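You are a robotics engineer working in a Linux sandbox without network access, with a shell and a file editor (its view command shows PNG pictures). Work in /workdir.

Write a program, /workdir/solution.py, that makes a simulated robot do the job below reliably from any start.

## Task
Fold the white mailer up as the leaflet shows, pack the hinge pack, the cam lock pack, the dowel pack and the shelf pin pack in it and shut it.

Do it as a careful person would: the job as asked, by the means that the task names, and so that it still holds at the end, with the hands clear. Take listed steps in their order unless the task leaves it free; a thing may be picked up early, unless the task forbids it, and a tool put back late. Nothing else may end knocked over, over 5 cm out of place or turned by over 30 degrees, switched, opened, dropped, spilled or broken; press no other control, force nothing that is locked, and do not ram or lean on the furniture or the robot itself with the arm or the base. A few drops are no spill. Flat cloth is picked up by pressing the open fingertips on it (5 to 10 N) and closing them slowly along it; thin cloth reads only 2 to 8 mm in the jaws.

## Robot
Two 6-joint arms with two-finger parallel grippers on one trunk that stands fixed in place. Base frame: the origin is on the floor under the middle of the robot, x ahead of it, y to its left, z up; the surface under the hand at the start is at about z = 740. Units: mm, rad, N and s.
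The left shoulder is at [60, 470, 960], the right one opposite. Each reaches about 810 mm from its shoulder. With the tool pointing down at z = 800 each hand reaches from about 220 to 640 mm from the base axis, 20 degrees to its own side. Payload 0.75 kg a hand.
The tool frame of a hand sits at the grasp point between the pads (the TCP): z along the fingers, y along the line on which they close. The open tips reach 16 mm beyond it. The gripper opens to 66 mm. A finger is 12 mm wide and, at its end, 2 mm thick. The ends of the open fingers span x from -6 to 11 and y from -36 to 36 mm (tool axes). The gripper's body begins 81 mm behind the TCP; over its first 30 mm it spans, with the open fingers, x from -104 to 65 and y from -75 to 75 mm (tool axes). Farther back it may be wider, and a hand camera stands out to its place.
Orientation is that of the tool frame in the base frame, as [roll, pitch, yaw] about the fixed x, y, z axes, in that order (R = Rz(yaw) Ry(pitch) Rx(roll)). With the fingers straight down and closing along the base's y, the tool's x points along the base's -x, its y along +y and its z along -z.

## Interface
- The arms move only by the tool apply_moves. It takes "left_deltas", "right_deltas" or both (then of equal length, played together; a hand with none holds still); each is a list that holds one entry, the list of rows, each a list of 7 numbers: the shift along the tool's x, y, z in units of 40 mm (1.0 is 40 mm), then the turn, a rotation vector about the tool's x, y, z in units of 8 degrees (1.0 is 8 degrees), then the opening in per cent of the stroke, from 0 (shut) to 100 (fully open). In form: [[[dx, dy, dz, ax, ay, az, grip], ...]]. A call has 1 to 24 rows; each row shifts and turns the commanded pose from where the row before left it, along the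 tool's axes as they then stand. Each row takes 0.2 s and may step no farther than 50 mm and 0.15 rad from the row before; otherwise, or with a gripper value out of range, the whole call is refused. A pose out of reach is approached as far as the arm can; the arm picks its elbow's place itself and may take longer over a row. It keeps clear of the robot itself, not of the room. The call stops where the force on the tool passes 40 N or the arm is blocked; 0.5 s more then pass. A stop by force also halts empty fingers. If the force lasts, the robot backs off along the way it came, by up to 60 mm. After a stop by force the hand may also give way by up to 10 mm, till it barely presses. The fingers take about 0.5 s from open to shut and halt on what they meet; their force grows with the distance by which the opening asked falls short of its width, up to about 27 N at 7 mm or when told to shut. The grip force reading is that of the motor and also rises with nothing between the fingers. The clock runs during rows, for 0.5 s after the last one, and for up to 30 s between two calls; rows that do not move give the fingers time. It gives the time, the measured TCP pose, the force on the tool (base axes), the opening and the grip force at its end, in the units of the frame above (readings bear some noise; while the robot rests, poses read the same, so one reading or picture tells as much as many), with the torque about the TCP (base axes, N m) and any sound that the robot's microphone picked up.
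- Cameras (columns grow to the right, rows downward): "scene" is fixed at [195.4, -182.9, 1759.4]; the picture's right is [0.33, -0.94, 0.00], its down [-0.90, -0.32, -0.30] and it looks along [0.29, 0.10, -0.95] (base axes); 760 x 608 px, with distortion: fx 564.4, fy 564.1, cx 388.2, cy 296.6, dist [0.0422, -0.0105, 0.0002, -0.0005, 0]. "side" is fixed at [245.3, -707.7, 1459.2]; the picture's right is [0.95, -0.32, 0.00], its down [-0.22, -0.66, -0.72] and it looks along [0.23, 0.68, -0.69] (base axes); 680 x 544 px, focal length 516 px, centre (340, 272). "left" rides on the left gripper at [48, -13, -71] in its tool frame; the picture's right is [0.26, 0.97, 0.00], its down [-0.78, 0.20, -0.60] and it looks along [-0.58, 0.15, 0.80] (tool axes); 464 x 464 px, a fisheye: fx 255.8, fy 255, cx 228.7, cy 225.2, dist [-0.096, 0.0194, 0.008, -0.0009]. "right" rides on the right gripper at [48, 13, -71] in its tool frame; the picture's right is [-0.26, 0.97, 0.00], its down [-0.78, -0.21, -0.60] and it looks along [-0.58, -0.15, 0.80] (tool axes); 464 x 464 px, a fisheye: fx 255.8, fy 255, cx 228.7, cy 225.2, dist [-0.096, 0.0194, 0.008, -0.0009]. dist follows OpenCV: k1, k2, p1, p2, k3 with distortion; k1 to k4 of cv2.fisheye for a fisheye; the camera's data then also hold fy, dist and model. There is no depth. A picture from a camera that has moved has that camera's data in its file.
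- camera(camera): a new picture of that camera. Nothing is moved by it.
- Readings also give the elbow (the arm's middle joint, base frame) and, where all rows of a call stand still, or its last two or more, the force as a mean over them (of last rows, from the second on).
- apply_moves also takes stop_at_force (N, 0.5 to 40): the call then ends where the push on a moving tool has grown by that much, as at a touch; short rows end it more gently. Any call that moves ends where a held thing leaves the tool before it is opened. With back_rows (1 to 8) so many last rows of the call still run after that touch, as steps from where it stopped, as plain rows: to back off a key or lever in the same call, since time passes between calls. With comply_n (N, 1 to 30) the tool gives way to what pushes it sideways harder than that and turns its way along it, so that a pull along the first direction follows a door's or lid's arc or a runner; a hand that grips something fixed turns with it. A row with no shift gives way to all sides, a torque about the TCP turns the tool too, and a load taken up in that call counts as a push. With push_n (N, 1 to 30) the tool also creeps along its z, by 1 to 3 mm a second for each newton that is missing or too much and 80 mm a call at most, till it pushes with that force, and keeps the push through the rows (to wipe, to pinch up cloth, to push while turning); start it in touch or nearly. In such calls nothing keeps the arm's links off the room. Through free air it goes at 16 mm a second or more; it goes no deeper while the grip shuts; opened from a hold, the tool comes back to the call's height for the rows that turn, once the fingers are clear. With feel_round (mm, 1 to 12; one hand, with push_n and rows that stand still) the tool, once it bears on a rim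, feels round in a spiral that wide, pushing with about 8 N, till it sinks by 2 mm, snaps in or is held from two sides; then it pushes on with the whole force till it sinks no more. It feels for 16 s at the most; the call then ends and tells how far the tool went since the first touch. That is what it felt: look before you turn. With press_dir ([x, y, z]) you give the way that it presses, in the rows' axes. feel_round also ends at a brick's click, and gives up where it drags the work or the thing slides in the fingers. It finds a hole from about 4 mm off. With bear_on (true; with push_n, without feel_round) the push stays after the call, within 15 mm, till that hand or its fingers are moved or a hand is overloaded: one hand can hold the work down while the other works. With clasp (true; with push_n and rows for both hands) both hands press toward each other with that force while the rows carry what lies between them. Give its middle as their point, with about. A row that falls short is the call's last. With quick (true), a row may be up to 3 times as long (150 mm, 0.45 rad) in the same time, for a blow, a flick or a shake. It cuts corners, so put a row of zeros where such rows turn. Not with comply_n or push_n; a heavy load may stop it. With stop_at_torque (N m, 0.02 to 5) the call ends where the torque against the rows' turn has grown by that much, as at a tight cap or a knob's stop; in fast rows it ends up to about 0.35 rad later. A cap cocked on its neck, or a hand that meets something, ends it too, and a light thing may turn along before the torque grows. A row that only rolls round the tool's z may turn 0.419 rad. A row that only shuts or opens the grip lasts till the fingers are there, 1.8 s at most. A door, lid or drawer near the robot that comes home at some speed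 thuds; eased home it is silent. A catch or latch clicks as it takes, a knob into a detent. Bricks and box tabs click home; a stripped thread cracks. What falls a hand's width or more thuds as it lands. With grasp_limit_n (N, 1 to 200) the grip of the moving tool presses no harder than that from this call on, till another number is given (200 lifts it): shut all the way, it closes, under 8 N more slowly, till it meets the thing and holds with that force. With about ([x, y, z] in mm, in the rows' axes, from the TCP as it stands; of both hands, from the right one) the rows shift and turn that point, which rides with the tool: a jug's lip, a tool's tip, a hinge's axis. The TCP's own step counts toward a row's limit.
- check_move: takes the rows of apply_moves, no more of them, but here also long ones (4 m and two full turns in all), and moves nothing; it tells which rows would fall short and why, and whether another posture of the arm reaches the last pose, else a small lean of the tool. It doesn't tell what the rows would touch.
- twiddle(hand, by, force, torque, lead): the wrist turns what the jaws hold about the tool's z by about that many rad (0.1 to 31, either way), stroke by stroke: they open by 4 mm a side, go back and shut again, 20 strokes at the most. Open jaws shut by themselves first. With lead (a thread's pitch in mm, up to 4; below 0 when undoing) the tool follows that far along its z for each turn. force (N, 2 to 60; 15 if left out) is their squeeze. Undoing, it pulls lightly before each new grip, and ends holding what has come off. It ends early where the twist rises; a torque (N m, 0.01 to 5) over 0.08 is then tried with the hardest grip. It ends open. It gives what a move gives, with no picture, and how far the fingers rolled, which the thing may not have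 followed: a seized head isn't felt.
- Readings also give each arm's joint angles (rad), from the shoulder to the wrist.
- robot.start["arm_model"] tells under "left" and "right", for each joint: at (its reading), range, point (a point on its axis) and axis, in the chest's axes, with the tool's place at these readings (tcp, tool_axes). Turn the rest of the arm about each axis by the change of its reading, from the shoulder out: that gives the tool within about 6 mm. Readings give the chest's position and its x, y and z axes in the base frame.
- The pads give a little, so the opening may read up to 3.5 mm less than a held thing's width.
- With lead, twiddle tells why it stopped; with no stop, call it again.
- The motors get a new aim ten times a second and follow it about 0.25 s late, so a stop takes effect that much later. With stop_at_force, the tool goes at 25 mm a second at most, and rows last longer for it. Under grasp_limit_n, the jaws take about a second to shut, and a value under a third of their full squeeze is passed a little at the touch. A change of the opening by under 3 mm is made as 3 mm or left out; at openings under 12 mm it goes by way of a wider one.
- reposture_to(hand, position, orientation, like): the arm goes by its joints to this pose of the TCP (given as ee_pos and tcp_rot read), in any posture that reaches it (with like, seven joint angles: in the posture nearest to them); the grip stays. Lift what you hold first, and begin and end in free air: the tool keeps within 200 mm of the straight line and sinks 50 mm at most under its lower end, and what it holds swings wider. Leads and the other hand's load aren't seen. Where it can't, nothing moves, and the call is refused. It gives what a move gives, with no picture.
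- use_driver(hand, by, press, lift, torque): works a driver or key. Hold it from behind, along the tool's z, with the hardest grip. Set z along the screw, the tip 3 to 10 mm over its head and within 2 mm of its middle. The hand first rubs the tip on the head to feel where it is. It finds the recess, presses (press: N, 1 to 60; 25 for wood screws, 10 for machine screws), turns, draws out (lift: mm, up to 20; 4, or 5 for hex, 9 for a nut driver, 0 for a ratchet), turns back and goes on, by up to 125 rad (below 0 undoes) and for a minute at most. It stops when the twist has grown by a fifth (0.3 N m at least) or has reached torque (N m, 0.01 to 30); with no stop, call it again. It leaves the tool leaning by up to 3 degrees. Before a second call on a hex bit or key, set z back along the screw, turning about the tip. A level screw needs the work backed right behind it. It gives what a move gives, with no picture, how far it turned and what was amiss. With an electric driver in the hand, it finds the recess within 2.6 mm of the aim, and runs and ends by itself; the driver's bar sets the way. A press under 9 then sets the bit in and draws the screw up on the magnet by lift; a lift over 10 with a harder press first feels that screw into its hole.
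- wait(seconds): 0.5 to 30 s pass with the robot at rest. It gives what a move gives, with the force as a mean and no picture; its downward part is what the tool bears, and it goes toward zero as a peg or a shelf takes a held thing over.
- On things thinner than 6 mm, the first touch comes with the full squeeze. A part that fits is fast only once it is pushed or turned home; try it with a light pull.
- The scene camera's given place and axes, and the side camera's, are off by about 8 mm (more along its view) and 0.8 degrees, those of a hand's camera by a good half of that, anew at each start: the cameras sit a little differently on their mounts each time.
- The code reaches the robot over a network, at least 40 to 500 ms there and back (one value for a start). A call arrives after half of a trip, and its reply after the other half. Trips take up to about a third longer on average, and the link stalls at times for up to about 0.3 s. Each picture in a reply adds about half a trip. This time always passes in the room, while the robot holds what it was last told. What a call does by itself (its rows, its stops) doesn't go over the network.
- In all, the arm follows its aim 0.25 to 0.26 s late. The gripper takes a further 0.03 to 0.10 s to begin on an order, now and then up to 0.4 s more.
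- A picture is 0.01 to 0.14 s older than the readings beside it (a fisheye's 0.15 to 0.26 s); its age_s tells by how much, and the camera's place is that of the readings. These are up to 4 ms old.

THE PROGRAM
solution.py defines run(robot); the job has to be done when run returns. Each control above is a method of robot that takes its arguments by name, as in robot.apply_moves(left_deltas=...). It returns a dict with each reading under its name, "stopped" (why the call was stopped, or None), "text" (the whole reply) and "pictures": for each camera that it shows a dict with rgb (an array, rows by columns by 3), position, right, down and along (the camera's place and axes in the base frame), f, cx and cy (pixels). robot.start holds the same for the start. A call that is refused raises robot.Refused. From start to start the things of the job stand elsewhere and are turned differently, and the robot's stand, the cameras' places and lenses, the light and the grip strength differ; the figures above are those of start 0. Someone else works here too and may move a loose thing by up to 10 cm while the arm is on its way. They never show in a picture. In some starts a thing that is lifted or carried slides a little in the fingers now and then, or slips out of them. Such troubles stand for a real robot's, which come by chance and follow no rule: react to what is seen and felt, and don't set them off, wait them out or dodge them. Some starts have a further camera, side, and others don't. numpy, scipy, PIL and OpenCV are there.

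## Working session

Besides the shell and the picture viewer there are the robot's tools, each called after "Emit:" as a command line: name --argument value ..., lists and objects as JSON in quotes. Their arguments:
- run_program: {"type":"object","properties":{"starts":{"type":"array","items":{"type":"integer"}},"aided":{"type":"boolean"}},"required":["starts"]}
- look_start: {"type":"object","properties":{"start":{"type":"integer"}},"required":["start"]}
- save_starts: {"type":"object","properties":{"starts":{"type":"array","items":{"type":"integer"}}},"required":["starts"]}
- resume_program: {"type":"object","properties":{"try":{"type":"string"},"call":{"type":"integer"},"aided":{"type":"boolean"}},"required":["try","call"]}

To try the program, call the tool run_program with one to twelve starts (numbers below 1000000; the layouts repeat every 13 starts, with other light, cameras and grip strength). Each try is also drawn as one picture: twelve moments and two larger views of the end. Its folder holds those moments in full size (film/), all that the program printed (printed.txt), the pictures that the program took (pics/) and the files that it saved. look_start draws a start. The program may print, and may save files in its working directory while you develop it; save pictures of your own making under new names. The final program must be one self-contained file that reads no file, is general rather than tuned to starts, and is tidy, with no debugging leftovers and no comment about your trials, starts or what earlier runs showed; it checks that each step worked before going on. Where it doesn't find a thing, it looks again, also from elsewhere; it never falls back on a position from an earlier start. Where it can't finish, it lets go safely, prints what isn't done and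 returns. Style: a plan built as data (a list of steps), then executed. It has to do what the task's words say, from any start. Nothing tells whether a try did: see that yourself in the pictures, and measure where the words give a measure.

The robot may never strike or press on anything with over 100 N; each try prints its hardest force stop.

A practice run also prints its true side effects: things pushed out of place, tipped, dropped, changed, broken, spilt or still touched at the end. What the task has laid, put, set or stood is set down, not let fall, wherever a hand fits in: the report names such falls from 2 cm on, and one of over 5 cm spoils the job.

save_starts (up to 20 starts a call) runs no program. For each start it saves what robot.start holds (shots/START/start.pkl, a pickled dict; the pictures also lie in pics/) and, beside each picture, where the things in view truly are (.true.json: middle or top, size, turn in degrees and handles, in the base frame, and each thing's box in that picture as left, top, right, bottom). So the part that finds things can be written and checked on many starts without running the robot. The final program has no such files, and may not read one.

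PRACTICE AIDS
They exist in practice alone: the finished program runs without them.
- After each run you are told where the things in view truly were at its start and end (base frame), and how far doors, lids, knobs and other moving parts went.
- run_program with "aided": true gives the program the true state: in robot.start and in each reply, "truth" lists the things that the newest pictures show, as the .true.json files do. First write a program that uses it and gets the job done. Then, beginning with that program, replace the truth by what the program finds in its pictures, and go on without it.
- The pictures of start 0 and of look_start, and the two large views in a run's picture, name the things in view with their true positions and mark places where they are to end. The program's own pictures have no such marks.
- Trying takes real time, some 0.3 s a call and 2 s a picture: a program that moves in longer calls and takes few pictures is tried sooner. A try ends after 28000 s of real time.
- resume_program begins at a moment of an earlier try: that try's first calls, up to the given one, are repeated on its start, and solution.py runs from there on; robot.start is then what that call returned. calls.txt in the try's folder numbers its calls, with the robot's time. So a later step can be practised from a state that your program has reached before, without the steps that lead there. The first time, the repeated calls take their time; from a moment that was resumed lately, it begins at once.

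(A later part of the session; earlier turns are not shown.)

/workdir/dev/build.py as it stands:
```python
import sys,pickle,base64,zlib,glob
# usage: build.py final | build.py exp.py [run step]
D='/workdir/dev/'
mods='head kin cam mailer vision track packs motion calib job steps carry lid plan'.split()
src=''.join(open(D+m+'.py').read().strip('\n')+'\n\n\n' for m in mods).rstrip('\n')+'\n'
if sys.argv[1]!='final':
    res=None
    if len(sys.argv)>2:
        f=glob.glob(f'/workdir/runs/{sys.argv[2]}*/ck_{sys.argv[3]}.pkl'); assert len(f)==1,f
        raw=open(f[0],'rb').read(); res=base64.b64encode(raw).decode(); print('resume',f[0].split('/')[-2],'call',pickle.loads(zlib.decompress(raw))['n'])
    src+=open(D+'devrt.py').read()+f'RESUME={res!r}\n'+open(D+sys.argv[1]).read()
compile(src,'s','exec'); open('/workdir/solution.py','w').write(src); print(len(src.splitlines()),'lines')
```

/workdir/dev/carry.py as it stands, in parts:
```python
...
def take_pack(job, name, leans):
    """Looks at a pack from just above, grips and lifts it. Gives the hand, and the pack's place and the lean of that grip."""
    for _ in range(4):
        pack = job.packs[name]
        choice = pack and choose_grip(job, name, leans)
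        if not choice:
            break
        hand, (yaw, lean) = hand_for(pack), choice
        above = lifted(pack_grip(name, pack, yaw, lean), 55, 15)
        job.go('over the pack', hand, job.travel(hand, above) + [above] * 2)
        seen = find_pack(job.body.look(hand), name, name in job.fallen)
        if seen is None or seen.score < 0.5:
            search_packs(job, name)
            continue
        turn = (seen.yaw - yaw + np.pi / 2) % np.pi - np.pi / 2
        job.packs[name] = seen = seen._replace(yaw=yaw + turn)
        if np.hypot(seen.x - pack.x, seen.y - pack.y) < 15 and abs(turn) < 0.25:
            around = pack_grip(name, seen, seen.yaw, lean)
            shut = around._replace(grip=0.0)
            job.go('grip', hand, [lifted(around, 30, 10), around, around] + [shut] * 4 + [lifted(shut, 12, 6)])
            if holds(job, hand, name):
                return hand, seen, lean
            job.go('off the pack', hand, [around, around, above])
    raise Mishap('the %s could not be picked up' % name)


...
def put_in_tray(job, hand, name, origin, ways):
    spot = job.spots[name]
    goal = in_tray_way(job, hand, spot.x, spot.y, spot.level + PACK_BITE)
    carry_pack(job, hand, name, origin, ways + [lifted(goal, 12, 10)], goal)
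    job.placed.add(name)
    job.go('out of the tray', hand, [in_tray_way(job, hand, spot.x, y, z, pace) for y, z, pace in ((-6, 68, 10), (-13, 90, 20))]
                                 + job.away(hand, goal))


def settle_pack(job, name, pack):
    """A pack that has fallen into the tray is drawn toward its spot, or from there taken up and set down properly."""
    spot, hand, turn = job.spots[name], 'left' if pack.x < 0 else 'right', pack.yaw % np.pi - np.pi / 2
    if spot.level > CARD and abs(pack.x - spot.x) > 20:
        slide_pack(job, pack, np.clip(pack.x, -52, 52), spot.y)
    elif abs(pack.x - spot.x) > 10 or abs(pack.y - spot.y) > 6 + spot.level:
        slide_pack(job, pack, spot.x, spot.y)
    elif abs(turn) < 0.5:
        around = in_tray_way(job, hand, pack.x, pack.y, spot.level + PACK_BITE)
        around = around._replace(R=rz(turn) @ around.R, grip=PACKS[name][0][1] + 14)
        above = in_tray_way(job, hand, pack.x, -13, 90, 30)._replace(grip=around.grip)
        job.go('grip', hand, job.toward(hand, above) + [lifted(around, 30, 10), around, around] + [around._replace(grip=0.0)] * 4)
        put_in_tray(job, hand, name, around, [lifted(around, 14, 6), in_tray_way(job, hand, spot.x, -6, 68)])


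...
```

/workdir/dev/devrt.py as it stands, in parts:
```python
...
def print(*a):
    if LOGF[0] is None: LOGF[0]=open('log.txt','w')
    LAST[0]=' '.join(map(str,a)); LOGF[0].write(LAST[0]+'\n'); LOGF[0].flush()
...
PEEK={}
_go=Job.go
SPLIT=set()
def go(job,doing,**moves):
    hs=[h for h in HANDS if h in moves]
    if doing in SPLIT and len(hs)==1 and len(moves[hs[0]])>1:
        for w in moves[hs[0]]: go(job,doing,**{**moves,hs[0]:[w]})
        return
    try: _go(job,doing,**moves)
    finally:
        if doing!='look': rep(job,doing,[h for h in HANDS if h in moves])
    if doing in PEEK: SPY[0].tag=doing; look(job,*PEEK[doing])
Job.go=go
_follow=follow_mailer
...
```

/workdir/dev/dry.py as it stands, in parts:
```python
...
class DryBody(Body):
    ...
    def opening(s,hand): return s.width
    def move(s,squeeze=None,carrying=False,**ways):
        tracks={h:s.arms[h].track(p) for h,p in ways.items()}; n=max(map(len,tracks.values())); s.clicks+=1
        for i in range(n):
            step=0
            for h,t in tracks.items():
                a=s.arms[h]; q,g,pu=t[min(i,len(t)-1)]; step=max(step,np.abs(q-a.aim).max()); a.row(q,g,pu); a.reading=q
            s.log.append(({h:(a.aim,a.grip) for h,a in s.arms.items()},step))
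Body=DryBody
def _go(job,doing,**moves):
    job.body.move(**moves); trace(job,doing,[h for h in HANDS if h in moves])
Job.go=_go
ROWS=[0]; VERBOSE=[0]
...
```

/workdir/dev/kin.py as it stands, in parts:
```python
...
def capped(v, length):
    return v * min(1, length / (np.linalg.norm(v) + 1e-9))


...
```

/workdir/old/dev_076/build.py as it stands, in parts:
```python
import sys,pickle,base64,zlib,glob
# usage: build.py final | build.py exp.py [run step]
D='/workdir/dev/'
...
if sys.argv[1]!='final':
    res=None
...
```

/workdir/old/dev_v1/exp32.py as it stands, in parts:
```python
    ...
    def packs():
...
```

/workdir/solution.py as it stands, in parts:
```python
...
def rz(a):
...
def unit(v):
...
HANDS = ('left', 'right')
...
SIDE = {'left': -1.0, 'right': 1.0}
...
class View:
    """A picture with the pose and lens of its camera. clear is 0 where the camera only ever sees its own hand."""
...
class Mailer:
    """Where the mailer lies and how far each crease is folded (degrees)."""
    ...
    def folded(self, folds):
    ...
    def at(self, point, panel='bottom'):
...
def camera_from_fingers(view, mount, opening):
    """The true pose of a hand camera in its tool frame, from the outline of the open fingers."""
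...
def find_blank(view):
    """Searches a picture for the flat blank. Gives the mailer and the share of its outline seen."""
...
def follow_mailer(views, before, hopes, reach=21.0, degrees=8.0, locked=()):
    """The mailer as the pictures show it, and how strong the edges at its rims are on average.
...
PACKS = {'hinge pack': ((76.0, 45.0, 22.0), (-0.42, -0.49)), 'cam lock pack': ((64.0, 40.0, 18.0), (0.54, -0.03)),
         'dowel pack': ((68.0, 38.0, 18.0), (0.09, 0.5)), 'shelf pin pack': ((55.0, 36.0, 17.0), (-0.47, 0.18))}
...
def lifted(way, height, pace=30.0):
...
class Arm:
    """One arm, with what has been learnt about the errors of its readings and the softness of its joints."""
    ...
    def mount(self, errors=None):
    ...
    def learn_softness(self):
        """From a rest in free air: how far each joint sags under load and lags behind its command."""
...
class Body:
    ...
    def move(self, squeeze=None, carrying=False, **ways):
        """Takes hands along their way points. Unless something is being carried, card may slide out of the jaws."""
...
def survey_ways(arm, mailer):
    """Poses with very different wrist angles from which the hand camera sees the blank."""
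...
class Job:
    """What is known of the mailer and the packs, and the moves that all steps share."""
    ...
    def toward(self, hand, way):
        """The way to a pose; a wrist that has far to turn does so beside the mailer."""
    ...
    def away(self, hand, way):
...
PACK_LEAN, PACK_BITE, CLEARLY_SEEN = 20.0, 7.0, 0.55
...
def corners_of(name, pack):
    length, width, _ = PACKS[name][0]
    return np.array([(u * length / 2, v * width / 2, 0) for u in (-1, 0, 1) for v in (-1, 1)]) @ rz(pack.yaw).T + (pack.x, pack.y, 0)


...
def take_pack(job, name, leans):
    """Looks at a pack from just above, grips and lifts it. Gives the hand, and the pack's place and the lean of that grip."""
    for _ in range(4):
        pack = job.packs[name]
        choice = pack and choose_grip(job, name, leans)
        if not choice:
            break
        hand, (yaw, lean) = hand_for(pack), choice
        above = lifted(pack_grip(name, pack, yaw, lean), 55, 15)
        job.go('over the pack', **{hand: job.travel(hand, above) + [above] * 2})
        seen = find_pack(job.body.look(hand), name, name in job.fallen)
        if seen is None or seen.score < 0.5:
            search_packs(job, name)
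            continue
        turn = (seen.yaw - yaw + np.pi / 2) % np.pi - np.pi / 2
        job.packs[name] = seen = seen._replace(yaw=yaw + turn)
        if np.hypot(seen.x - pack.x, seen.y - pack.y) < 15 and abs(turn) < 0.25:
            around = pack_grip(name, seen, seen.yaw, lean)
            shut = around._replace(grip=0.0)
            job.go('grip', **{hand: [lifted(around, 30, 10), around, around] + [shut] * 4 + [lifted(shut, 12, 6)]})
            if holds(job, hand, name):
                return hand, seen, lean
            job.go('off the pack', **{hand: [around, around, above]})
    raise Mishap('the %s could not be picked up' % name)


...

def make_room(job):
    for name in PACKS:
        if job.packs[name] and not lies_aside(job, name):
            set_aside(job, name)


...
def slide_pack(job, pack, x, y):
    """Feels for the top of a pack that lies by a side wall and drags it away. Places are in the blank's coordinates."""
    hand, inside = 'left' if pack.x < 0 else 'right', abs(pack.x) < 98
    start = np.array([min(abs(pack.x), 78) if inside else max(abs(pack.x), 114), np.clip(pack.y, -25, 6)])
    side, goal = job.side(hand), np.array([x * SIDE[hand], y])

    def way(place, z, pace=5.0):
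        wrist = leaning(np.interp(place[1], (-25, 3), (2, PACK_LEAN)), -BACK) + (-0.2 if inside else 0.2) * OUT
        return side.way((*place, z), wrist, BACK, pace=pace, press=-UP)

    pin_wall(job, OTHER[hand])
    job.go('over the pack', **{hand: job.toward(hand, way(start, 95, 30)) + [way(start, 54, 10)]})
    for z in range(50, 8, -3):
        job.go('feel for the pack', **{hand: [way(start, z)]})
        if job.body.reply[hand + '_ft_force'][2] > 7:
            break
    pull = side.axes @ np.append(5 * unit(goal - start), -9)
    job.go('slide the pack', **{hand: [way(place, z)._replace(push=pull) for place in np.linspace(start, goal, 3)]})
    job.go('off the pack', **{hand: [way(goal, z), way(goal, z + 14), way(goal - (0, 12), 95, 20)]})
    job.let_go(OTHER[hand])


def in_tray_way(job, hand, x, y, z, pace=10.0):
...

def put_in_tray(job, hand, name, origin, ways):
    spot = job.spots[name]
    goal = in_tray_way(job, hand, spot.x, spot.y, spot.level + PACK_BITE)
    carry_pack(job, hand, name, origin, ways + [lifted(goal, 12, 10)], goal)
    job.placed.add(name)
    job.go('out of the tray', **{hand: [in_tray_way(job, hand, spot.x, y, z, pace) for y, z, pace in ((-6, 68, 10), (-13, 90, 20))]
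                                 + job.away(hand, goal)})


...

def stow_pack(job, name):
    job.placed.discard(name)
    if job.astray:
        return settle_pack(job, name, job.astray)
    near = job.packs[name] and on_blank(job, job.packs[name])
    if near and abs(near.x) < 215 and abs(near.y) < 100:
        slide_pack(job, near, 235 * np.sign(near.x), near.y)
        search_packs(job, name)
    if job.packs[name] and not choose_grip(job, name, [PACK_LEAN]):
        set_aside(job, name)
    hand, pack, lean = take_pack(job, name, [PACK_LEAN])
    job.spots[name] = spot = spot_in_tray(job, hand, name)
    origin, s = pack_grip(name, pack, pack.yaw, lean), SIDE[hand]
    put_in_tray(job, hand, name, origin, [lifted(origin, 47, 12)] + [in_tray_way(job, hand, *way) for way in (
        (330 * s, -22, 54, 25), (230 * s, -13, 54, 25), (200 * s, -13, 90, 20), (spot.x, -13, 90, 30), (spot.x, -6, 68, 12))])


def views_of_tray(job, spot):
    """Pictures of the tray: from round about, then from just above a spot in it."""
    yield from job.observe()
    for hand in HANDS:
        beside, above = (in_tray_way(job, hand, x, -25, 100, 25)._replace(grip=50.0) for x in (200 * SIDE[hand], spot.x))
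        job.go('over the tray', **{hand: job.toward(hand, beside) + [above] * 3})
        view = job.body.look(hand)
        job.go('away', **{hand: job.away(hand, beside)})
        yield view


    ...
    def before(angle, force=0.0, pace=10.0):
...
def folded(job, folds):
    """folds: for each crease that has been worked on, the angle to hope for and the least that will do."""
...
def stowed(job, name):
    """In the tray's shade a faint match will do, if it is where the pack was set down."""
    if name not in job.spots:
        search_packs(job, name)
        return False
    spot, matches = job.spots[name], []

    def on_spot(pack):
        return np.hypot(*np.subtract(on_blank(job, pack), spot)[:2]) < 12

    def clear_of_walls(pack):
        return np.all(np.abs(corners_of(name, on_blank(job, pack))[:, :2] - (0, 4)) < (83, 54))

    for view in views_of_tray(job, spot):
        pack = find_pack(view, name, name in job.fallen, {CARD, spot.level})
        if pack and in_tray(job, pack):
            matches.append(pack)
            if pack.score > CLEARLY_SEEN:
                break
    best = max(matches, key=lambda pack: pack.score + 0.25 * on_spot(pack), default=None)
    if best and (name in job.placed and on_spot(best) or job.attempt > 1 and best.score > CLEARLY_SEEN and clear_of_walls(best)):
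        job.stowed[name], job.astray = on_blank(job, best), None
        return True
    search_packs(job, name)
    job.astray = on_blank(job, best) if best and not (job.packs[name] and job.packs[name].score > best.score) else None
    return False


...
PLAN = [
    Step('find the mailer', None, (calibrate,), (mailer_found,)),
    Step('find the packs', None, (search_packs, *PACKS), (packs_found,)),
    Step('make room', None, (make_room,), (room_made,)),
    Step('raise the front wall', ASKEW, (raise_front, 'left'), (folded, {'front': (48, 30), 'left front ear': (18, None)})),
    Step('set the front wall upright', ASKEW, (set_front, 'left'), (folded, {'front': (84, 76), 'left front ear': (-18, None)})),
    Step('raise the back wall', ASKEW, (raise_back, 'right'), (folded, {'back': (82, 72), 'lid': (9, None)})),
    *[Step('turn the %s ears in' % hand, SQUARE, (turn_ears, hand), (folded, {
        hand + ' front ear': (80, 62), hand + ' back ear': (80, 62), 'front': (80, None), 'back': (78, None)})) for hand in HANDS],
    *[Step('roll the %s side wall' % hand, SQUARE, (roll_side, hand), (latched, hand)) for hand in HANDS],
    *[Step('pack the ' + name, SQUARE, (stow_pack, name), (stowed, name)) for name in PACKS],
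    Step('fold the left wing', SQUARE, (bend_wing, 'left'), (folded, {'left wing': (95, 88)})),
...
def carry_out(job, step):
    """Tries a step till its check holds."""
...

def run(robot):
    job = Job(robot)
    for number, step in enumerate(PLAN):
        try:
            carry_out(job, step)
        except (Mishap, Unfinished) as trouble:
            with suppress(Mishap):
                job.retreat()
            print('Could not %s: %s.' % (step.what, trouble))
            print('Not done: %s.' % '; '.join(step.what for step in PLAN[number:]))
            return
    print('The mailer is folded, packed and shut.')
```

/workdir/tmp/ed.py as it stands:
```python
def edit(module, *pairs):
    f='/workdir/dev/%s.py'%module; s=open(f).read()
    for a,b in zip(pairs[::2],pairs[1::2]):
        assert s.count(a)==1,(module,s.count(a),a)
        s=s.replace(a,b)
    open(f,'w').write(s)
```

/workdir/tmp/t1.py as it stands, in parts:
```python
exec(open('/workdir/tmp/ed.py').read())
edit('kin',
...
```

```bash
cd /workdir/dev; cat > ../tmp/t2.py <<'E'
exec(open('/workdir/tmp/ed.py').read())
edit('carry',
'''    return np.array([(u * length / 2, v * width / 2, 0) for u in (-1, 0, 1) for v in (-1, 1)]) @ rz(pack.yaw).T + (pack.x, pack.y, 0)
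''','''    corners = np.array([(u * length / 2, v * width / 2, 0) for u in (-1, 0, 1) for v in (-1, 1)])
    return corners @ rz(pack.yaw).T + (pack.x, pack.y, 0)
''',
'''"""Looks at a pack from just above, grips and lifts it. Gives the hand, and the pack's place and the lean of that grip."""''',
'''"""Looks at a pack from just above, grips and lifts it. Gives the hand, the pack's place and the grip's lean."""''',
'''    job.go('out of the tray', hand, [in_tray_way(job, hand, spot.x, y, z, pace) for y, z, pace in ((-6, 68, 10), (-13, 90, 20))]
                                 + job.away(hand, goal))
''','''    way_out = [in_tray_way(job, hand, spot.x, -6, 68), in_tray_way(job, hand, spot.x, -13, 90, 20)]
    job.go('out of the tray', hand, way_out + job.away(hand, goal))
''',
'''        job.go('grip', hand, job.toward(hand, above) + [lifted(around, 30, 10), around, around] + [around._replace(grip=0.0)] * 4)
''','''        job.go('grip', hand,
               job.toward(hand, above) + [lifted(around, 30, 10), around, around] + [around._replace(grip=0.0)] * 4)
''',
'''(200 * s, -13, 90, 20), (spot.x, -13, 90, 30), (spot.x, -6, 68, 12))])''','''(200 * s, -13, 90, 20),
        (spot.x, -13, 90, 30), (spot.x, -6, 68, 12))])''',
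'''._replace(grip=50.0) for x in (200 * SIDE[hand], spot.x))''','''._replace(grip=50.0)
                         for x in (200 * SIDE[hand], spot.x))''',
'''def make_room(job):
''','''def make_room(job):
    """Moves the packs that are in the way of the folding or hard to reach."""
''',
'''def put_in_tray(job, hand, name, origin, ways):
''','''def put_in_tray(job, hand, name, origin, ways):
    """Carries the held pack to its spot in the tray, sets it down and draws the hand back."""
''',
'''def stow_pack(job, name):
''','''def stow_pack(job, name):
    """Takes a pack from wherever it lies, carries it low over the table and sets it in the tray."""
''')
edit('plan',
'''    if best and (name in job.placed and on_spot(best) or job.attempt > 1 and best.score > CLEARLY_SEEN and clear_of_walls(best)):
''','''    if best and (name in job.placed and on_spot(best)
                 or job.attempt > 1 and best.score > CLEARLY_SEEN and clear_of_walls(best)):
''',
'''(raise_front, 'left'), (folded,''','''(raise_front, 'left'),
         (folded,''',
'''(set_front, 'left'), (folded,''','''(set_front, 'left'),
         (folded,''',
'''(turn_ears, hand), (folded, {
        hand + ' front ear': (80, 62), hand + ' back ear': (80, 62), 'front': (80, None), 'back': (78, None)})) for hand in HANDS],
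''','''(turn_ears, hand),
           (folded, {hand + ' front ear': (80, 62), hand + ' back ear': (80, 62),
                     'front': (80, None), 'back': (78, None)})) for hand in HANDS],
''',
'''def run(robot):
''','''def run(robot):
    """Carries out the plan. Where it cannot be finished, the hands let go and what is left is printed."""
''')
edit('devrt',
'''_go=Job.go
SPLIT=set()
def go(job,doing,**moves):
    hs=[h for h in HANDS if h in moves]
    if doing in SPLIT and len(hs)==1 and len(moves[hs[0]])>1:
        for w in moves[hs[0]]: go(job,doing,**{**moves,hs[0]:[w]})
        return
    try: _go(job,doing,**moves)
''','''_go=Job.go_both
SPLIT=set()
def go(job,doing,moves,**o):
    hs=[h for h in HANDS if h in moves]
    if doing in SPLIT and len(hs)==1 and len(moves[hs[0]])>1:
        for w in moves[hs[0]]: go(job,doing,{hs[0]:[w]},**o)
        return
    try: _go(job,doing,moves,**o)
''','Job.go=go','Job.go_both=go')
edit('dry',"def move(s,squeeze=None,carrying=False,**ways):","def move(s,ways,squeeze=None,carrying=False):",
'''def _go(job,doing,**moves):
    job.body.move(**moves);''','''def _go(job,doing,moves,**o):
    job.body.move(moves,**o);''','Job.go=_go','Job.go_both=_go')
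E
python3 ../tmp/t2.py; cd ..; python3 dev/build.py final; awk 'length>120' solution.py
cat > tmp/difft.py <<'E'
# differential test of two builds on a fake robot
import sys,pickle,numpy as np,types,glob,cv2,faulthandler
def load(path):
    m=types.ModuleType('m'); exec(compile(open(path).read(),path,'exec'),m.__dict__); return m
S=pickle.load(open('/workdir/shots/4/start.pkl','rb'))
def trial(m,seed):
    rng=np.random.default_rng(seed); log=[]
    class R:
        start=S
        class Refused(Exception): pass
        def __getattr__(s,k):
            def f(**a):
                log.append((k,a)); r=dict(S); r['stopped']=None; r['text']='heard click' if rng.random()<0.5 else ''
                if k=='apply_moves' and seed and rng.random()<0.03: r['stopped']=rng.choice(['force','the held thing left']); r['text']='row 1'
                for h,arm in job.body.arms.items():
                    r[h+'_joint angles']=np.insert(arm.aim+rng.normal(0,0.001,6),2,0); r[h+'_opening']=W[0] if rng.random()<0.93 or not seed else 0.; r[h+'_torque']=rng.normal(size=3); r[h+'_ft_force']=rng.normal(size=3)*6
                return r
            return f
    W=[12.]; job=m.Job(R()); job.mailer=m.Mailer(311,79,np.radians(-127)); P=m.Pack
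    job.packs={'hinge pack':P(430,450,-0.94),'dowel pack':P(420,-240,4.57),'cam lock pack':P(457,339,-1.15),'shelf pin pack':P(540,-340,2.71)}
    def follow(views,before,hopes,*a):
        k=1 if not seed or rng.random()<0.7 else 0.5
        M=before.folded({n:v*k for n,v in hopes.items()})
        if seed and rng.random()<0.1: M.x+=30
        return M,0.6 if not seed or rng.random()<0.9 else 0.1
    def find_pack(view,name,fallen,levels=None):
        W[0]=m.PACKS[name][0][1]
        if levels:
            sp=job.spots[name]; d=rng.choice([0,0,8,15,30]) if seed else 0
            return P(*job.mailer.at((sp.x+d,3,0))[:2],job.mailer.yaw+np.pi/2,sp.level,0.7)
        if seed and rng.random()<0.1: return P(380,150,0.3,0,0.6)
        return job.packs[name] and job.packs[name]._replace(score=0.6)
    m.follow_mailer=follow; m.find_pack=find_pack; m.print=lambda *a:log.append(('print',{'t':a[0]}))
    for step in m.PLAN[2:]:
        try: m.carry_out(job,step)
        except (m.Mishap,m.Unfinished) as e: log.append(('end',{'t':str(e)}))
    return log
A,B=load(sys.argv[1]),load(sys.argv[2])
hit=set()
def tracer(fr,ev,arg):
    if fr.f_code.co_filename!=sys.argv[2]: return None
    hit.add(fr.f_lineno); return tracer
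for seed in range(10):
    a=trial(A,seed); sys.settrace(tracer); b=trial(B,seed); sys.settrace(None); worst=0
    assert len(a)==len(b),(len(a),len(b))
    for (k,x),(l,y) in zip(a,b):
        assert k==l and x.keys()==y.keys(),(k,l,x.keys(),y.keys())
        for key in x:
            if isinstance(x[key],str): assert x[key]==y[key]
            else: worst=max(worst,np.abs(np.array(x[key])-np.array(y[key])).max())
    print(seed,len(a),worst)
src=open(sys.argv[2]).read().split('\n'); first=[i for i,l in enumerate(src) if 'working round the mailer' in l][0]
for i,l in enumerate(src):
    if i>first and l.startswith('    ') and i+1 not in hit and ('go(' in l or 'return' in l): print('not run',i+1,l[:110])
A,B=load(sys.argv[1]),load(sys.argv[2])
for m in (A,B):
    v=m.View(S['pictures']['scene']); M,sh=m.find_blank(v); out=[M.x,M.y,M.yaw,sh]
    M2,c=m.follow_mailer([v,m.View(S['pictures']['left'])],M,{'front':30,'lid':3}); out+=[M2.x,M2.y,M2.folds['front'],c]
    out+=list(m.find_pack(v,'dowel pack',False) or [])+list(m.find_pack(v,'hinge pack',True) or [])
    out+=list(m.camera_from_fingers(m.View(S['pictures']['left']),m.Arm('left',S).mount(),66.)[0][0])
    arm=m.Arm('left',S); arm.learn_softness(); out+=[arm.softness.sum()]+[w.p.sum() for w in m.survey_ways(arm,M)]
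    print(np.round(out,5).tolist())
E
timeout 550 python3 tmp/difft.py old/final_b.py solution.py
```

```text
1995 lines
0 355 0old/final_b.py:56: RuntimeWarning: invalid value encountered in divide
  return v / np.linalg.norm(v)
numpy/linalg/_linalg.py:2431: RuntimeWarning: invalid value encountered in det
  r = _umath_linalg.det(a, signature=signature)
Traceback (most recent call last):
  File "/workdir/tmp/difft.py", line 44, in <module>
    a=trial(A,seed); sys.settrace(tracer); b=trial(B,seed); sys.settrace(None); worst=0
  File "/workdir/tmp/difft.py", line 35, in trial
    try: m.carry_out(job,step)
         ~~~~~~~~~~~^^^^^^^^^^
  File "old/final_b.py", line 1909, in carry_out
    action(job, *arguments)
    ~~~~~~^^^^^^^^^^^^^^^^^
  File "old/final_b.py", line 1686, in stow_pack
    return settle_pack(job, name, job.astray)
  File "old/final_b.py", line 1672, in settle_pack
    slide_pack(job, pack, np.clip(pack.x, -52, 52), spot.y)
    ~~~~~~~~~~^^^^^^^^^^^^^^^^^^^^^^^^^^^^^^^^^^^^^^^^^^^^^
  File "old/final_b.py", line 1650, in slide_pack
    job.go('slide the pack', **{hand: [way(place, z)._replace(push=pull) for place in np.linspace(start, goal, 3)]})
    ~~~~~~^^^^^^^^^^^^^^^^^^^^^^^^^^^^^^^^^^^^^^^^^^^^^^^^^^^^^^^^^^^^^^^^^^^^^^^^^^^^^^^^^^^^^^^^^^^^^^^^^^^^^^^^^^
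  File "old/final_b.py", line 1031, in go
    self.body.move(**moves)
    ~~~~~~~~~~~~~~^^^^^^^^^
  File "old/final_b.py", line 832, in move
    hand + '_deltas': [[self.arms[hand].row(*row) for row in chunk]] for hand, chunk in chunks.items()})
                        ~~~~~~~~~~~~~~~~~~~^^^^^^
  File "old/final_b.py", line 783, in row
    shift, turn = R0.T @ (p - p0), rlog(R0.T @ R)
                                   ~~~~^^^^^^^^^^
  File "old/final_b.py", line 51, in rlog
    return Rot.from_matrix(R).as_rotvec()
           ~~~~~~~~~~~~~~~^^^
  File "scipy/spatial/transform/_rotation.pyx", line 1159, in scipy.spatial.transform._rotation.Rotation.from_matrix
numpy.linalg.LinAlgError: SVD did not converge
```

```bash
cd /workdir; cat > tmp/t3.py <<'E'
exec(open('/workdir/tmp/ed.py').read())
edit('carry','np.append(5 * unit(goal - start), -9)','np.append(capped(goal - start, 5), -9)')
edit('plan','''        except (Mishap, Unfinished) as trouble:
''','''        except Exception as trouble:
''')
E
python3 tmp/t3.py; python3 dev/build.py final; sed 's/np.append(5 \* unit(goal - start), -9)/np.append((goal - start) * min(1, 5 \/ (np.linalg.norm(goal - start) + 1e-9)), -9)/' old/final_b.py > tmp/fb.py; timeout 570 python3 tmp/difft.py tmp/fb.py solution.py
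```

```text
1995 lines
0 355 0
1 639 0
2 564 0
3 1062 0
4 729 0
5 722 0
6 536 0
7 595 0
8 748 0
9 613 0
not run 1097             return [way]
not run 1219         job.go('off the wall', hand, [on_top(108, 50), on_top(108, 76)])
not run 1483         job.go('off the wall', hand, [astride(7, 66, 60)] * 3 + [backed(astride(7, 66, 60), 100, 10)])
not run 1569     return None
not run 1645     return pack
not run 1872     return job.mailer is not None
not run 1876     return all(job.packs.get(name) for name in PACKS)
not run 1994             return
[328.0, 44.0, -1.51844, 0.7149, 329.4745, 38.92555, -0.20228, 0.32121, 365.7961, -254.73934, -0.95993, 0.0, 0.66385, 313.33618, 363.66011, 0.57596, 0.0, 0.76555, 41.35701, -12.82852, -66.51829, 0.05329, 1369.73046, 1273.98067, 1227.65626, 1216.5447, 1426.88771, 1384.80913, 1294.03485]
[328.0, 44.0, -1.51844, 0.7149, 329.4745, 38.92555, -0.20228, 0.32121, 365.7961, -254.73934, -0.95993, 0.0, 0.66385, 313.33618, 363.66011, 0.57596, 0.0, 0.76555, 41.35701, -12.82852, -66.51829, 0.05329, 1369.73046, 1273.98067, 1227.65626, 1216.5447, 1426.88771, 1384.80913, 1294.03485]
```

Emit:
run_program --starts '[100,101,102,103,104,105,106,107,108,109,110,111]' --aided false

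```text
start 100: the program ran to its end; ended at 1090 s after 400 calls; force stops 0; side effects: none; picture: runs/084_start100/film.png
truly, at the start (base frame, mm): white mailer middle [355.0, 50.0, 741.0], turned -94.0 degrees; hinge pack middle [574.0, 369.0, 751.0], turned -149.0 degrees; white mailer inside top [359.0, 50.0, 743.0], turned -94.0 degrees; cam lock pack middle [477.0, 402.0, 749.0], turned 91.0 degrees; dowel pack middle [315.0, -303.0, 749.0], turned 132.0 degrees; shelf pin pack middle [462.0, -208.0, 748.0], turned 160.0 degrees; white mailer right wall top middle [344.0, -111.0, 741.0], turned to 0.0 degrees (shut 90.0, open 0.0); white mailer right outer wall middle [346.0, -78.0, 741.0], turned to -0.0 degrees (shut 90.0, open 0.0); white mailer right inner wall middle [342.0, -143.0, 741.0], turned to 0.0 degrees (shut 90.0, open 0.0); white mailer right front ear middle [262.0, -64.0, 741.0], turned to -0.0 degrees (shut 90.0, open 0.0); white mailer right back ear middle [431.0, -76.0, 741.0], turned to 0.0 degrees (shut 90.0, open 0.0); white mailer front wall middle [270.0, 56.0, 741.0], turned to 0.0 degrees (shut 90.0, open 0.0); white mailer back wall middle [441.0, 44.0, 741.0], turned to -0.0 degrees (shut 90.0, open 0.0); white mailer left front ear middle [280.0, 176.0, 741.0], turned to -0.0 degrees (shut 90.0, open 0.0); white mailer right lid wing middle [518.0, -71.0, 741.0], turned to 0.0 degrees (shut 90.0, open 0.0); white mailer left outer wall middle [365.0, 178.0, 741.0], turned to -0.0 degrees (shut 90.0, open 0.0)
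truly, at the end (base frame, mm): hinge pack middle [384.0, 27.0, 754.0], turned 179.0 degrees; cam lock pack middle [382.0, 29.0, 774.0], turned -1.0 degrees; dowel pack middle [386.0, -38.0, 752.0], turned -1.0 degrees; shelf pin pack middle [386.0, -39.0, 769.0], turned -2.0 degrees; white mailer left wall top middle [383.0, 92.0, 801.0], turned to 88.2 degrees (shut 90.0, open 0.0); white mailer right wall top middle [382.0, -98.0, 801.0], turned to 89.4 degrees (shut 90.0, open 0.0); white mailer left outer wall middle [384.0, 95.0, 771.0], turned to 89.5 degrees (shut 90.0, open 0.0); white mailer right outer wall middle [382.0, -102.0, 771.0], turned to 89.5 degrees (shut 90.0, open 0.0); white mailer left front ear middle [352.0, 92.0, 770.0], turned to 89.5 degrees (shut 90.0, open 0.0); white mailer left inner wall middle [383.0, 88.0, 772.0], turned to 91.1 degrees (shut 90.0, open 0.0); white mailer right inner wall middle [382.0, -95.0, 772.0], turned to 89.9 degrees (shut 90.0, open 0.0); white mailer left lid wing middle [384.0, 83.0, 777.0], turned to 91.9 degrees (shut 90.0, open 0.0); white mailer right lid wing middle [382.0, -89.0, 777.0], turned to 93.6 degrees (shut 90.0, open 0.0); white mailer left back ear middle [414.0, 92.0, 769.0], turned to 89.5 degrees (shut 90.0, open 0.0); white mailer right back ear middle [413.0, -99.0, 769.0], turned to 89.5 degrees (shut 90.0, open 0.0); white mailer lid middle [383.0, -3.0, 798.0], turned to 91.0 degrees (shut 90.0, open 0.0)
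truly, parts that move: white mailer right wall top turns from 90 (shut) to 0 (open) degrees: 0 at the start, 0 to 99.2 on the way, 89.4 at the end; white mailer right outer wall turns from 90 (shut) to 0 (open) degrees: -0 at the start, -0 to 90.5 on the way, 89.5 at the end; white mailer right inner wall turns from 90 (shut) to 0 (open) degrees: 0 at the start, 0 to 109.7 on the way, 89.9 at the end; white mailer right front ear turns from 90 (shut) to 0 (open) degrees: -0 at the start, -12.8 to 139.7 on the way, 89.5 at the end; white mailer right back ear turns from 90 (shut) to 0 (open) degrees: 0 at the start, -1.1 to 134.6 on the way, 89.5 at the end; white mailer front wall turns from 90 (shut) to 0 (open) degrees: 0 at the start, 0 to 141 on the way, 89.3 at the end; white mailer back wall turns from 90 (shut) to 0 (open) degrees: -0 at the start, -0 to 91.3 on the way, 91.1 at the end; white mailer left front ear turns from 90 (shut) to 0 (open) degrees: -0 at the start, -37.1 to 134.1 on the way, 89.5 at the end
The mailer is folded, packed and shut.

start 101: the program ran to its end; ended at 1173 s after 438 calls; force stops 0; side effects: none; picture: runs/084_start101/film.png
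truly, at the start (base frame, mm): white mailer middle [369.0, 10.0, 741.0], turned -57.0 degrees; hinge pack middle [669.0, 235.0, 751.0], turned -156.0 degrees; white mailer inside top [372.0, 12.0, 743.0], turned -57.0 degrees; cam lock pack middle [550.0, 311.0, 749.0], turned -87.0 degrees; dowel pack middle [435.0, -266.0, 749.0], turned 14.0 degrees; shelf pin pack middle [444.0, -342.0, 748.0], turned -43.0 degrees; white mailer left outer wall middle [300.0, 118.0, 741.0], turned to -0.0 degrees (shut 90.0, open 0.0); white mailer left front ear middle [233.0, 65.0, 741.0], turned to -0.0 degrees (shut 90.0, open 0.0); white mailer left wall top middle [282.0, 145.0, 741.0], turned to 0.0 degrees (shut 90.0, open 0.0); white mailer left inner wall middle [264.0, 172.0, 741.0], turned to 0.0 degrees (shut 90.0, open 0.0); white mailer front wall middle [297.0, -36.0, 741.0], turned to 0.0 degrees (shut 90.0, open 0.0); white mailer left back ear middle [375.0, 156.0, 741.0], turned to 0.0 degrees (shut 90.0, open 0.0); white mailer right front ear middle [362.0, -137.0, 741.0], turned to -0.0 degrees (shut 90.0, open 0.0); white mailer back wall middle [441.0, 56.0, 741.0], turned to -0.0 degrees (shut 90.0, open 0.0); white mailer right outer wall middle [438.0, -98.0, 741.0], turned to -0.0 degrees (shut 90.0, open 0.0); white mailer right wall top middle [456.0, -126.0, 741.0], turned to 0.0 degrees (shut 90.0, open 0.0)
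truly, at the end (base frame, mm): white mailer middle [377.0, -1.0, 741.0], turned -90.0 degrees; hinge pack middle [378.0, 33.0, 754.0], turned -179.0 degrees; white mailer inside top [381.0, -1.0, 743.0], turned -90.0 degrees; cam lock pack middle [377.0, 33.0, 774.0], turned 180.0 degrees; dowel pack middle [380.0, -34.0, 752.0], turned 2.0 degrees; shelf pin pack middle [381.0, -35.0, 769.0], turned -179.0 degrees; white mailer left wall top middle [376.0, 94.0, 801.0], turned to 89.2 degrees (shut 90.0, open 0.0); white mailer right wall top middle [377.0, -96.0, 800.0], turned to 92.5 degrees (shut 90.0, open 0.0); white mailer left outer wall middle [376.0, 97.0, 771.0], turned to 89.5 degrees (shut 90.0, open 0.0); white mailer left front ear middle [344.0, 94.0, 770.0], turned to 89.5 degrees (shut 90.0, open 0.0); white mailer right outer wall middle [377.0, -100.0, 771.0], turned to 89.5 degrees (shut 90.0, open 0.0); white mailer right front ear middle [345.0, -96.0, 770.0], turned to 89.5 degrees (shut 90.0, open 0.0); white mailer left inner wall middle [376.0, 90.0, 772.0], turned to 90.1 degrees (shut 90.0, open 0.0); white mailer left lid wing middle [376.0, 84.0, 777.0], turned to 94.7 degrees (shut 90.0, open 0.0); white mailer right inner wall middle [377.0, -93.0, 771.0], turned to 86.8 degrees (shut 90.0, open 0.0); white mailer right lid wing middle [378.0, -88.0, 777.0], turned to 90.9 degrees (shut 90.0, open 0.0)
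truly, parts that move: white mailer left outer wall turns from 90 (shut) to 0 (open) degrees: -0 at the start, -0.2 to 90.5 on the way, 89.5 at the end; white mailer left front ear turns from 90 (shut) to 0 (open) degrees: -0 at the start, -35.8 to 135.8 on the way, 89.5 at the end; white mailer left wall top turns from 90 (shut) to 0 (open) degrees: 0 at the start, -0.8 to 97.7 on the way, 89.2 at the end; white mailer left inner wall turns from 90 (shut) to 0 (open) degrees: 0 at the start, 0 to 111.2 on the way, 90.1 at the end; white mailer front wall turns from 90 (shut) to 0 (open) degrees: 0 at the start, 0 to 143.1 on the way, 89.3 at the end; white mailer left back ear turns from 90 (shut) to 0 (open) degrees: 0 at the start, -7.2 to 134.7 on the way, 90 at the end; white mailer right front ear turns from 90 (shut) to 0 (open) degrees: -0 at the start, -18.8 to 141.3 on the way, 89.5 at the end; white mailer back wall turns from 90 (shut) to 0 (open) degrees: -0 at the start, -0 to 91.3 on the way, 91.1 at the end
The mailer is folded, packed and shut.

start 102: the program ran to its end; ended at 1186 s after 427 calls; force stops 0; side effects: none; picture: runs/084_start102/film.png
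truly, at the start (base frame, mm): white mailer middle [318.0, 57.0, 741.0], turned -115.0 degrees; hinge pack middle [585.0, 296.0, 751.0], turned -37.0 degrees; white mailer inside top [322.0, 56.0, 743.0], turned -115.0 degrees; cam lock pack middle [372.0, 356.0, 749.0], turned 152.0 degrees; dowel pack middle [240.0, -283.0, 749.0], turned 128.0 degrees; shelf pin pack middle [572.0, -230.0, 748.0], turned -81.0 degrees; white mailer right back ear middle [344.0, -87.0, 741.0], turned to 0.0 degrees (shut 90.0, open 0.0); white mailer right wall top middle [250.0, -88.0, 741.0], turned to 0.0 degrees (shut 90.0, open 0.0); white mailer right lid wing middle [427.0, -114.0, 741.0], turned to 0.0 degrees (shut 90.0, open 0.0); white mailer right outer wall middle [264.0, -59.0, 741.0], turned to -0.0 degrees (shut 90.0, open 0.0); white mailer right inner wall middle [236.0, -118.0, 741.0], turned to 0.0 degrees (shut 90.0, open 0.0); white mailer back wall middle [396.0, 21.0, 741.0], turned to -0.0 degrees (shut 90.0, open 0.0); white mailer lid middle [472.0, -15.0, 741.0], turned to -0.0 degrees (shut 90.0, open 0.0); white mailer right front ear middle [190.0, -15.0, 741.0], turned to -0.0 degrees (shut 90.0, open 0.0); white mailer front wall middle [240.0, 94.0, 741.0], turned to 0.0 degrees (shut 90.0, open 0.0); white mailer left front ear middle [292.0, 202.0, 741.0], turned to -0.0 degrees (shut 90.0, open 0.0)
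truly, at the end (base frame, mm): white mailer middle [380.0, 3.0, 741.0], turned -89.0 degrees; hinge pack middle [385.0, 31.0, 754.0], turned 1.0 degrees; cam lock pack middle [381.0, 33.0, 774.0], turned 0.0 degrees; dowel pack middle [379.0, -32.0, 752.0], turned 1.0 degrees; shelf pin pack middle [378.0, -30.0, 769.0], turned -178.0 degrees; white mailer right wall top middle [382.0, -92.0, 801.0], turned to 90.1 degrees (shut 90.0, open 0.0); white mailer left wall top middle [377.0, 98.0, 800.0], turned to 90.5 degrees (shut 90.0, open 0.0); white mailer right outer wall middle [382.0, -96.0, 771.0], turned to 89.5 degrees (shut 90.0, open 0.0); white mailer left outer wall middle [377.0, 101.0, 771.0], turned to 89.5 degrees (shut 90.0, open 0.0); white mailer left front ear middle [345.0, 97.0, 770.0], turned to 89.5 degrees (shut 90.0, open 0.0); white mailer right inner wall middle [382.0, -89.0, 771.0], turned to 89.2 degrees (shut 90.0, open 0.0); white mailer right lid wing middle [382.0, -84.0, 776.0], turned to 91.5 degrees (shut 90.0, open 0.0); white mailer left inner wall middle [377.0, 94.0, 771.0], turned to 88.8 degrees (shut 90.0, open 0.0); white mailer left lid wing middle [378.0, 87.0, 777.0], turned to 98.2 degrees (shut 90.0, open 0.0); white mailer left back ear middle [408.0, 99.0, 769.0], turned to 89.5 degrees (shut 90.0, open 0.0); white mailer lid middle [380.0, 3.0, 798.0], turned to 91.4 degrees (shut 90.0, open 0.0)
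truly, parts that move: white mailer right back ear turns from 90 (shut) to 0 (open) degrees: 0 at the start, -1.1 to 133.4 on the way, 89.5 at the end; white mailer right wall top turns from 90 (shut) to 0 (open) degrees: 0 at the start, 0 to 99.3 on the way, 90.1 at the end; white mailer right lid wing turns from 90 (shut) to 0 (open) degrees: 0 at the start, 0 to 155.8 on the way, 91.5 at the end; white mailer right outer wall turns from 90 (shut) to 0 (open) degrees: -0 at the start, -0 to 90.4 on the way, 89.5 at the end; white mailer right inner wall turns from 90 (shut) to 0 (open) degrees: 0 at the start, 0 to 109.6 on the way, 89.2 at the end; white mailer back wall turns from 90 (shut) to 0 (open) degrees: -0 at the start, -0 to 91.3 on the way, 91 at the end; white mailer lid turns from 90 (shut) to 0 (open) degrees: -0 at the start, -10.8 to 91.4 on the way, 91.4 at the end; white mailer right front ear turns from 90 (shut) to 0 (open) degrees: -0 at the start, -13.8 to 138.8 on the way, 89.5 at the end
The mailer is folded, packed and shut.

start 103: the program ran to its end; ended at 1208 s after 408 calls; force stops 0; side effects: none; picture: runs/084_start103/film.png
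truly, at the start (base frame, mm): white mailer middle [334.0, -58.0, 741.0], turned -102.0 degrees; hinge pack middle [334.0, 317.0, 751.0], turned -4.0 degrees; white mailer inside top [338.0, -59.0, 743.0], turned -102.0 degrees; cam lock pack middle [534.0, 303.0, 749.0], turned 19.0 degrees; dowel pack middle [509.0, -427.0, 749.0], turned -140.0 degrees; shelf pin pack middle [469.0, -291.0, 748.0], turned 36.0 degrees; white mailer left inner wall middle [375.0, 130.0, 741.0], turned to 0.0 degrees (shut 90.0, open 0.0); white mailer left wall top middle [368.0, 99.0, 741.0], turned to 0.0 degrees (shut 90.0, open 0.0); white mailer left outer wall middle [361.0, 67.0, 741.0], turned to -0.0 degrees (shut 90.0, open 0.0); white mailer left back ear middle [442.0, 41.0, 741.0], turned to 0.0 degrees (shut 90.0, open 0.0); white mailer left front ear middle [277.0, 77.0, 741.0], turned to -0.0 degrees (shut 90.0, open 0.0); white mailer right back ear middle [392.0, -193.0, 741.0], turned to 0.0 degrees (shut 90.0, open 0.0); white mailer right lid wing middle [479.0, -201.0, 741.0], turned to 0.0 degrees (shut 90.0, open 0.0); white mailer right inner wall middle [294.0, -247.0, 741.0], turned to 0.0 degrees (shut 90.0, open 0.0); white mailer right wall top middle [300.0, -216.0, 741.0], turned to 0.0 degrees (shut 90.0, open 0.0); white mailer right outer wall middle [307.0, -184.0, 741.0], turned to -0.0 degrees (shut 90.0, open 0.0)
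truly, at the end (base frame, mm): white mailer middle [364.0, 2.0, 741.0], turned -89.0 degrees; hinge pack middle [362.0, 33.0, 754.0], turned -179.0 degrees; white mailer inside top [368.0, 2.0, 743.0], turned -89.0 degrees; cam lock pack middle [367.0, 34.0, 774.0], turned 1.0 degrees; dowel pack middle [367.0, -30.0, 752.0], turned 1.0 degrees; shelf pin pack middle [369.0, -29.0, 769.0], turned -179.0 degrees; white mailer right wall top middle [366.0, -93.0, 801.0], turned to 89.8 degrees (shut 90.0, open 0.0); white mailer left wall top middle [362.0, 97.0, 800.0], turned to 90.5 degrees (shut 90.0, open 0.0); white mailer right outer wall middle [366.0, -97.0, 771.0], turned to 89.5 degrees (shut 90.0, open 0.0); white mailer right front ear middle [334.0, -94.0, 770.0], turned to 89.5 degrees (shut 90.0, open 0.0); white mailer left outer wall middle [362.0, 100.0, 771.0], turned to 89.5 degrees (shut 90.0, open 0.0); white mailer left front ear middle [330.0, 96.0, 770.0], turned to 89.5 degrees (shut 90.0, open 0.0); white mailer right inner wall middle [366.0, -90.0, 772.0], turned to 89.5 degrees (shut 90.0, open 0.0); white mailer right lid wing middle [366.0, -83.0, 778.0], turned to 96.6 degrees (shut 90.0, open 0.0); white mailer left inner wall middle [362.0, 93.0, 771.0], turned to 88.8 degrees (shut 90.0, open 0.0); white mailer left lid wing middle [363.0, 88.0, 778.0], turned to 93.1 degrees (shut 90.0, open 0.0)
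truly, parts that move: white mailer left inner wall turns from 90 (shut) to 0 (open) degrees: 0 at the start, 0 to 109.5 on the way, 88.8 at the end; white mailer left wall top turns from 90 (shut) to 0 (open) degrees: 0 at the start, -0.8 to 97.5 on the way, 90.5 at the end; white mailer left outer wall turns from 90 (shut) to 0 (open) degrees: -0 at the start, -0.2 to 90.5 on the way, 89.5 at the end; white mailer left back ear turns from 90 (shut) to 0 (open) degrees: 0 at the start, -7.8 to 129 on the way, 89.5 at the end; white mailer left front ear turns from 90 (shut) to 0 (open) degrees: -0 at the start, -38.3 to 139.2 on the way, 89.5 at the end; white mailer right back ear turns from 90 (shut) to 0 (open) degrees: 0 at the start, -1.1 to 131.5 on the way, 89.5 at the end; white mailer right lid wing turns from 90 (shut) to 0 (open) degrees: 0 at the start, 0 to 164.1 on the way, 96.6 at the end; white mailer right inner wall turns from 90 (shut) to 0 (open) degrees: 0 at the start, 0 to 107.2 on the way, 89.5 at the end
The mailer is folded, packed and shut.

start 104: the program ran to its end; ended at 193 s after 125 calls; force stops 0; side effects: none; picture: runs/084_start104/film.png
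truly, at the start (base frame, mm): white mailer middle [339.0, -84.0, 741.0], turned -121.0 degrees; hinge pack middle [683.0, 164.0, 751.0], turned 13.0 degrees; white mailer inside top [342.0, -86.0, 743.0], turned -121.0 degrees; cam lock pack middle [479.0, 331.0, 749.0], turned 121.0 degrees; dowel pack middle [385.0, -405.0, 749.0], turned -13.0 degrees; shelf pin pack middle [567.0, -364.0, 748.0], turned 8.0 degrees; white mailer right back ear middle [348.0, -231.0, 741.0], turned to 0.0 degrees (shut 90.0, open 0.0); white mailer right outer wall middle [272.0, -193.0, 741.0], turned to -0.0 degrees (shut 90.0, open 0.0); white mailer right lid wing middle [428.0, -266.0, 741.0], turned to 0.0 degrees (shut 90.0, open 0.0); white mailer right wall top middle [255.0, -221.0, 741.0], turned to 0.0 degrees (shut 90.0, open 0.0); white mailer back wall middle [412.0, -129.0, 741.0], turned to -0.0 degrees (shut 90.0, open 0.0); white mailer right inner wall middle [238.0, -249.0, 741.0], turned to 0.0 degrees (shut 90.0, open 0.0); white mailer lid middle [484.0, -173.0, 741.0], turned to -0.0 degrees (shut 90.0, open 0.0); white mailer right front ear middle [204.0, -142.0, 741.0], turned to -0.0 degrees (shut 90.0, open 0.0); white mailer left front ear middle [329.0, 62.0, 741.0], turned to -0.0 degrees (shut 90.0, open 0.0); white mailer front wall middle [266.0, -39.0, 741.0], turned to 0.0 degrees (shut 90.0, open 0.0)
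truly, at the end (base frame, mm): white mailer middle [339.0, -84.0, 741.0], turned -121.0 degrees; hinge pack middle [683.0, 164.0, 751.0], turned 13.0 degrees; white mailer inside top [342.0, -86.0, 743.0], turned -121.0 degrees; cam lock pack middle [479.0, 331.0, 749.0], turned 121.0 degrees; dowel pack middle [385.0, -405.0, 749.0], turned -13.0 degrees; shelf pin pack middle [567.0, -364.0, 748.0], turned 8.0 degrees; white mailer right inner wall middle [238.0, -249.0, 741.0], turned to 0.0 degrees (shut 90.0, open 0.0); white mailer right lid wing middle [428.0, -266.0, 741.0], turned to 0.0 degrees (shut 90.0, open 0.0); white mailer right back ear middle [348.0, -231.0, 741.0], turned to 0.0 degrees (shut 90.0, open 0.0); white mailer right wall top middle [255.0, -221.0, 741.0], turned to 0.0 degrees (shut 90.0, open 0.0); white mailer right outer wall middle [272.0, -193.0, 741.0], turned to -0.0 degrees (shut 90.0, open 0.0); white mailer right front ear middle [204.0, -142.0, 741.0], turned to -0.0 degrees (shut 90.0, open 0.0); white mailer lid middle [484.0, -173.0, 741.0], turned to -0.0 degrees (shut 90.0, open 0.0)
truly, parts that move: white mailer right back ear turns from 90 (shut) to 0 (open) degrees: 0 at the start, 0 to 0 on the way, 0 at the end; white mailer right outer wall turns from 90 (shut) to 0 (open) degrees: -0 at the start, -0 to -0 on the way, -0 at the end; white mailer right lid wing turns from 90 (shut) to 0 (open) degrees: 0 at the start, 0 to 0 on the way, 0 at the end; white mailer right wall top turns from 90 (shut) to 0 (open) degrees: 0 at the start, 0 to 0 on the way, 0 at the end; white mailer back wall turns from 90 (shut) to 0 (open) degrees: -0 at the start, -0 to -0 on the way, -0 at the end; white mailer right inner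 wall turns from 90 (shut) to 0 (open) degrees: 0 at the start, 0 to 0 on the way, 0 at the end; white mailer lid turns from 90 (shut) to 0 (open) degrees: -0 at the start, -0 to -0 on the way, -0 at the end; white mailer right front ear turns from 90 (shut) to 0 (open) degrees: -0 at the start, -0 to -0 on the way, -0 at the end
Trouble while trying to make room: the hinge pack could not be picked up.
Trouble while trying to make room: the hinge pack could not be picked up.
Trouble while trying to make room: the hinge pack could not be picked up.
Trouble while trying to make room: the hinge pack could not be picked up.
Could not make room: it did not work in 4 attempts.
Not done: make room; raise the front wall; set the front wall upright; raise the back wall; turn the left ears in; turn the right ears in; roll the left side wall; roll the right side wall; pack the hinge pack; pack the cam lock pack; pack the dowel pack; pack the shelf pin pack; fold the left wing; fold the tuck flap; fold the right wing; tuck the lid in; press the lid shut.

start 105: the program ran to its end; ended at 1234 s after 461 calls; force stops 0; side effects: none; picture: runs/084_start105/film.png
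truly, at the start (base frame, mm): white mailer middle [302.0, 1.0, 741.0], turned -111.0 degrees; hinge pack middle [290.0, 371.0, 751.0], turned -83.0 degrees; white mailer inside top [306.0, 0.0, 743.0], turned -111.0 degrees; cam lock pack middle [456.0, 302.0, 749.0], turned 85.0 degrees; dowel pack middle [433.0, -359.0, 749.0], turned 56.0 degrees; shelf pin pack middle [510.0, -232.0, 748.0], turned -66.0 degrees; white mailer left outer wall middle [349.0, 120.0, 741.0], turned to -0.0 degrees (shut 90.0, open 0.0); white mailer right lid wing middle [422.0, -162.0, 741.0], turned to 0.0 degrees (shut 90.0, open 0.0); white mailer left wall top middle [361.0, 151.0, 741.0], turned to 0.0 degrees (shut 90.0, open 0.0); white mailer right back ear middle [337.0, -141.0, 741.0], turned to 0.0 degrees (shut 90.0, open 0.0); white mailer left front ear middle [267.0, 144.0, 741.0], turned to -0.0 degrees (shut 90.0, open 0.0); white mailer left inner wall middle [372.0, 181.0, 741.0], turned to 0.0 degrees (shut 90.0, open 0.0); white mailer left back ear middle [425.0, 82.0, 741.0], turned to 0.0 degrees (shut 90.0, open 0.0); white mailer right outer wall middle [256.0, -118.0, 741.0], turned to -0.0 degrees (shut 90.0, open 0.0); white mailer right wall top middle [244.0, -149.0, 741.0], turned to 0.0 degrees (shut 90.0, open 0.0); white mailer front wall middle [222.0, 32.0, 741.0], turned to 0.0 degrees (shut 90.0, open 0.0)
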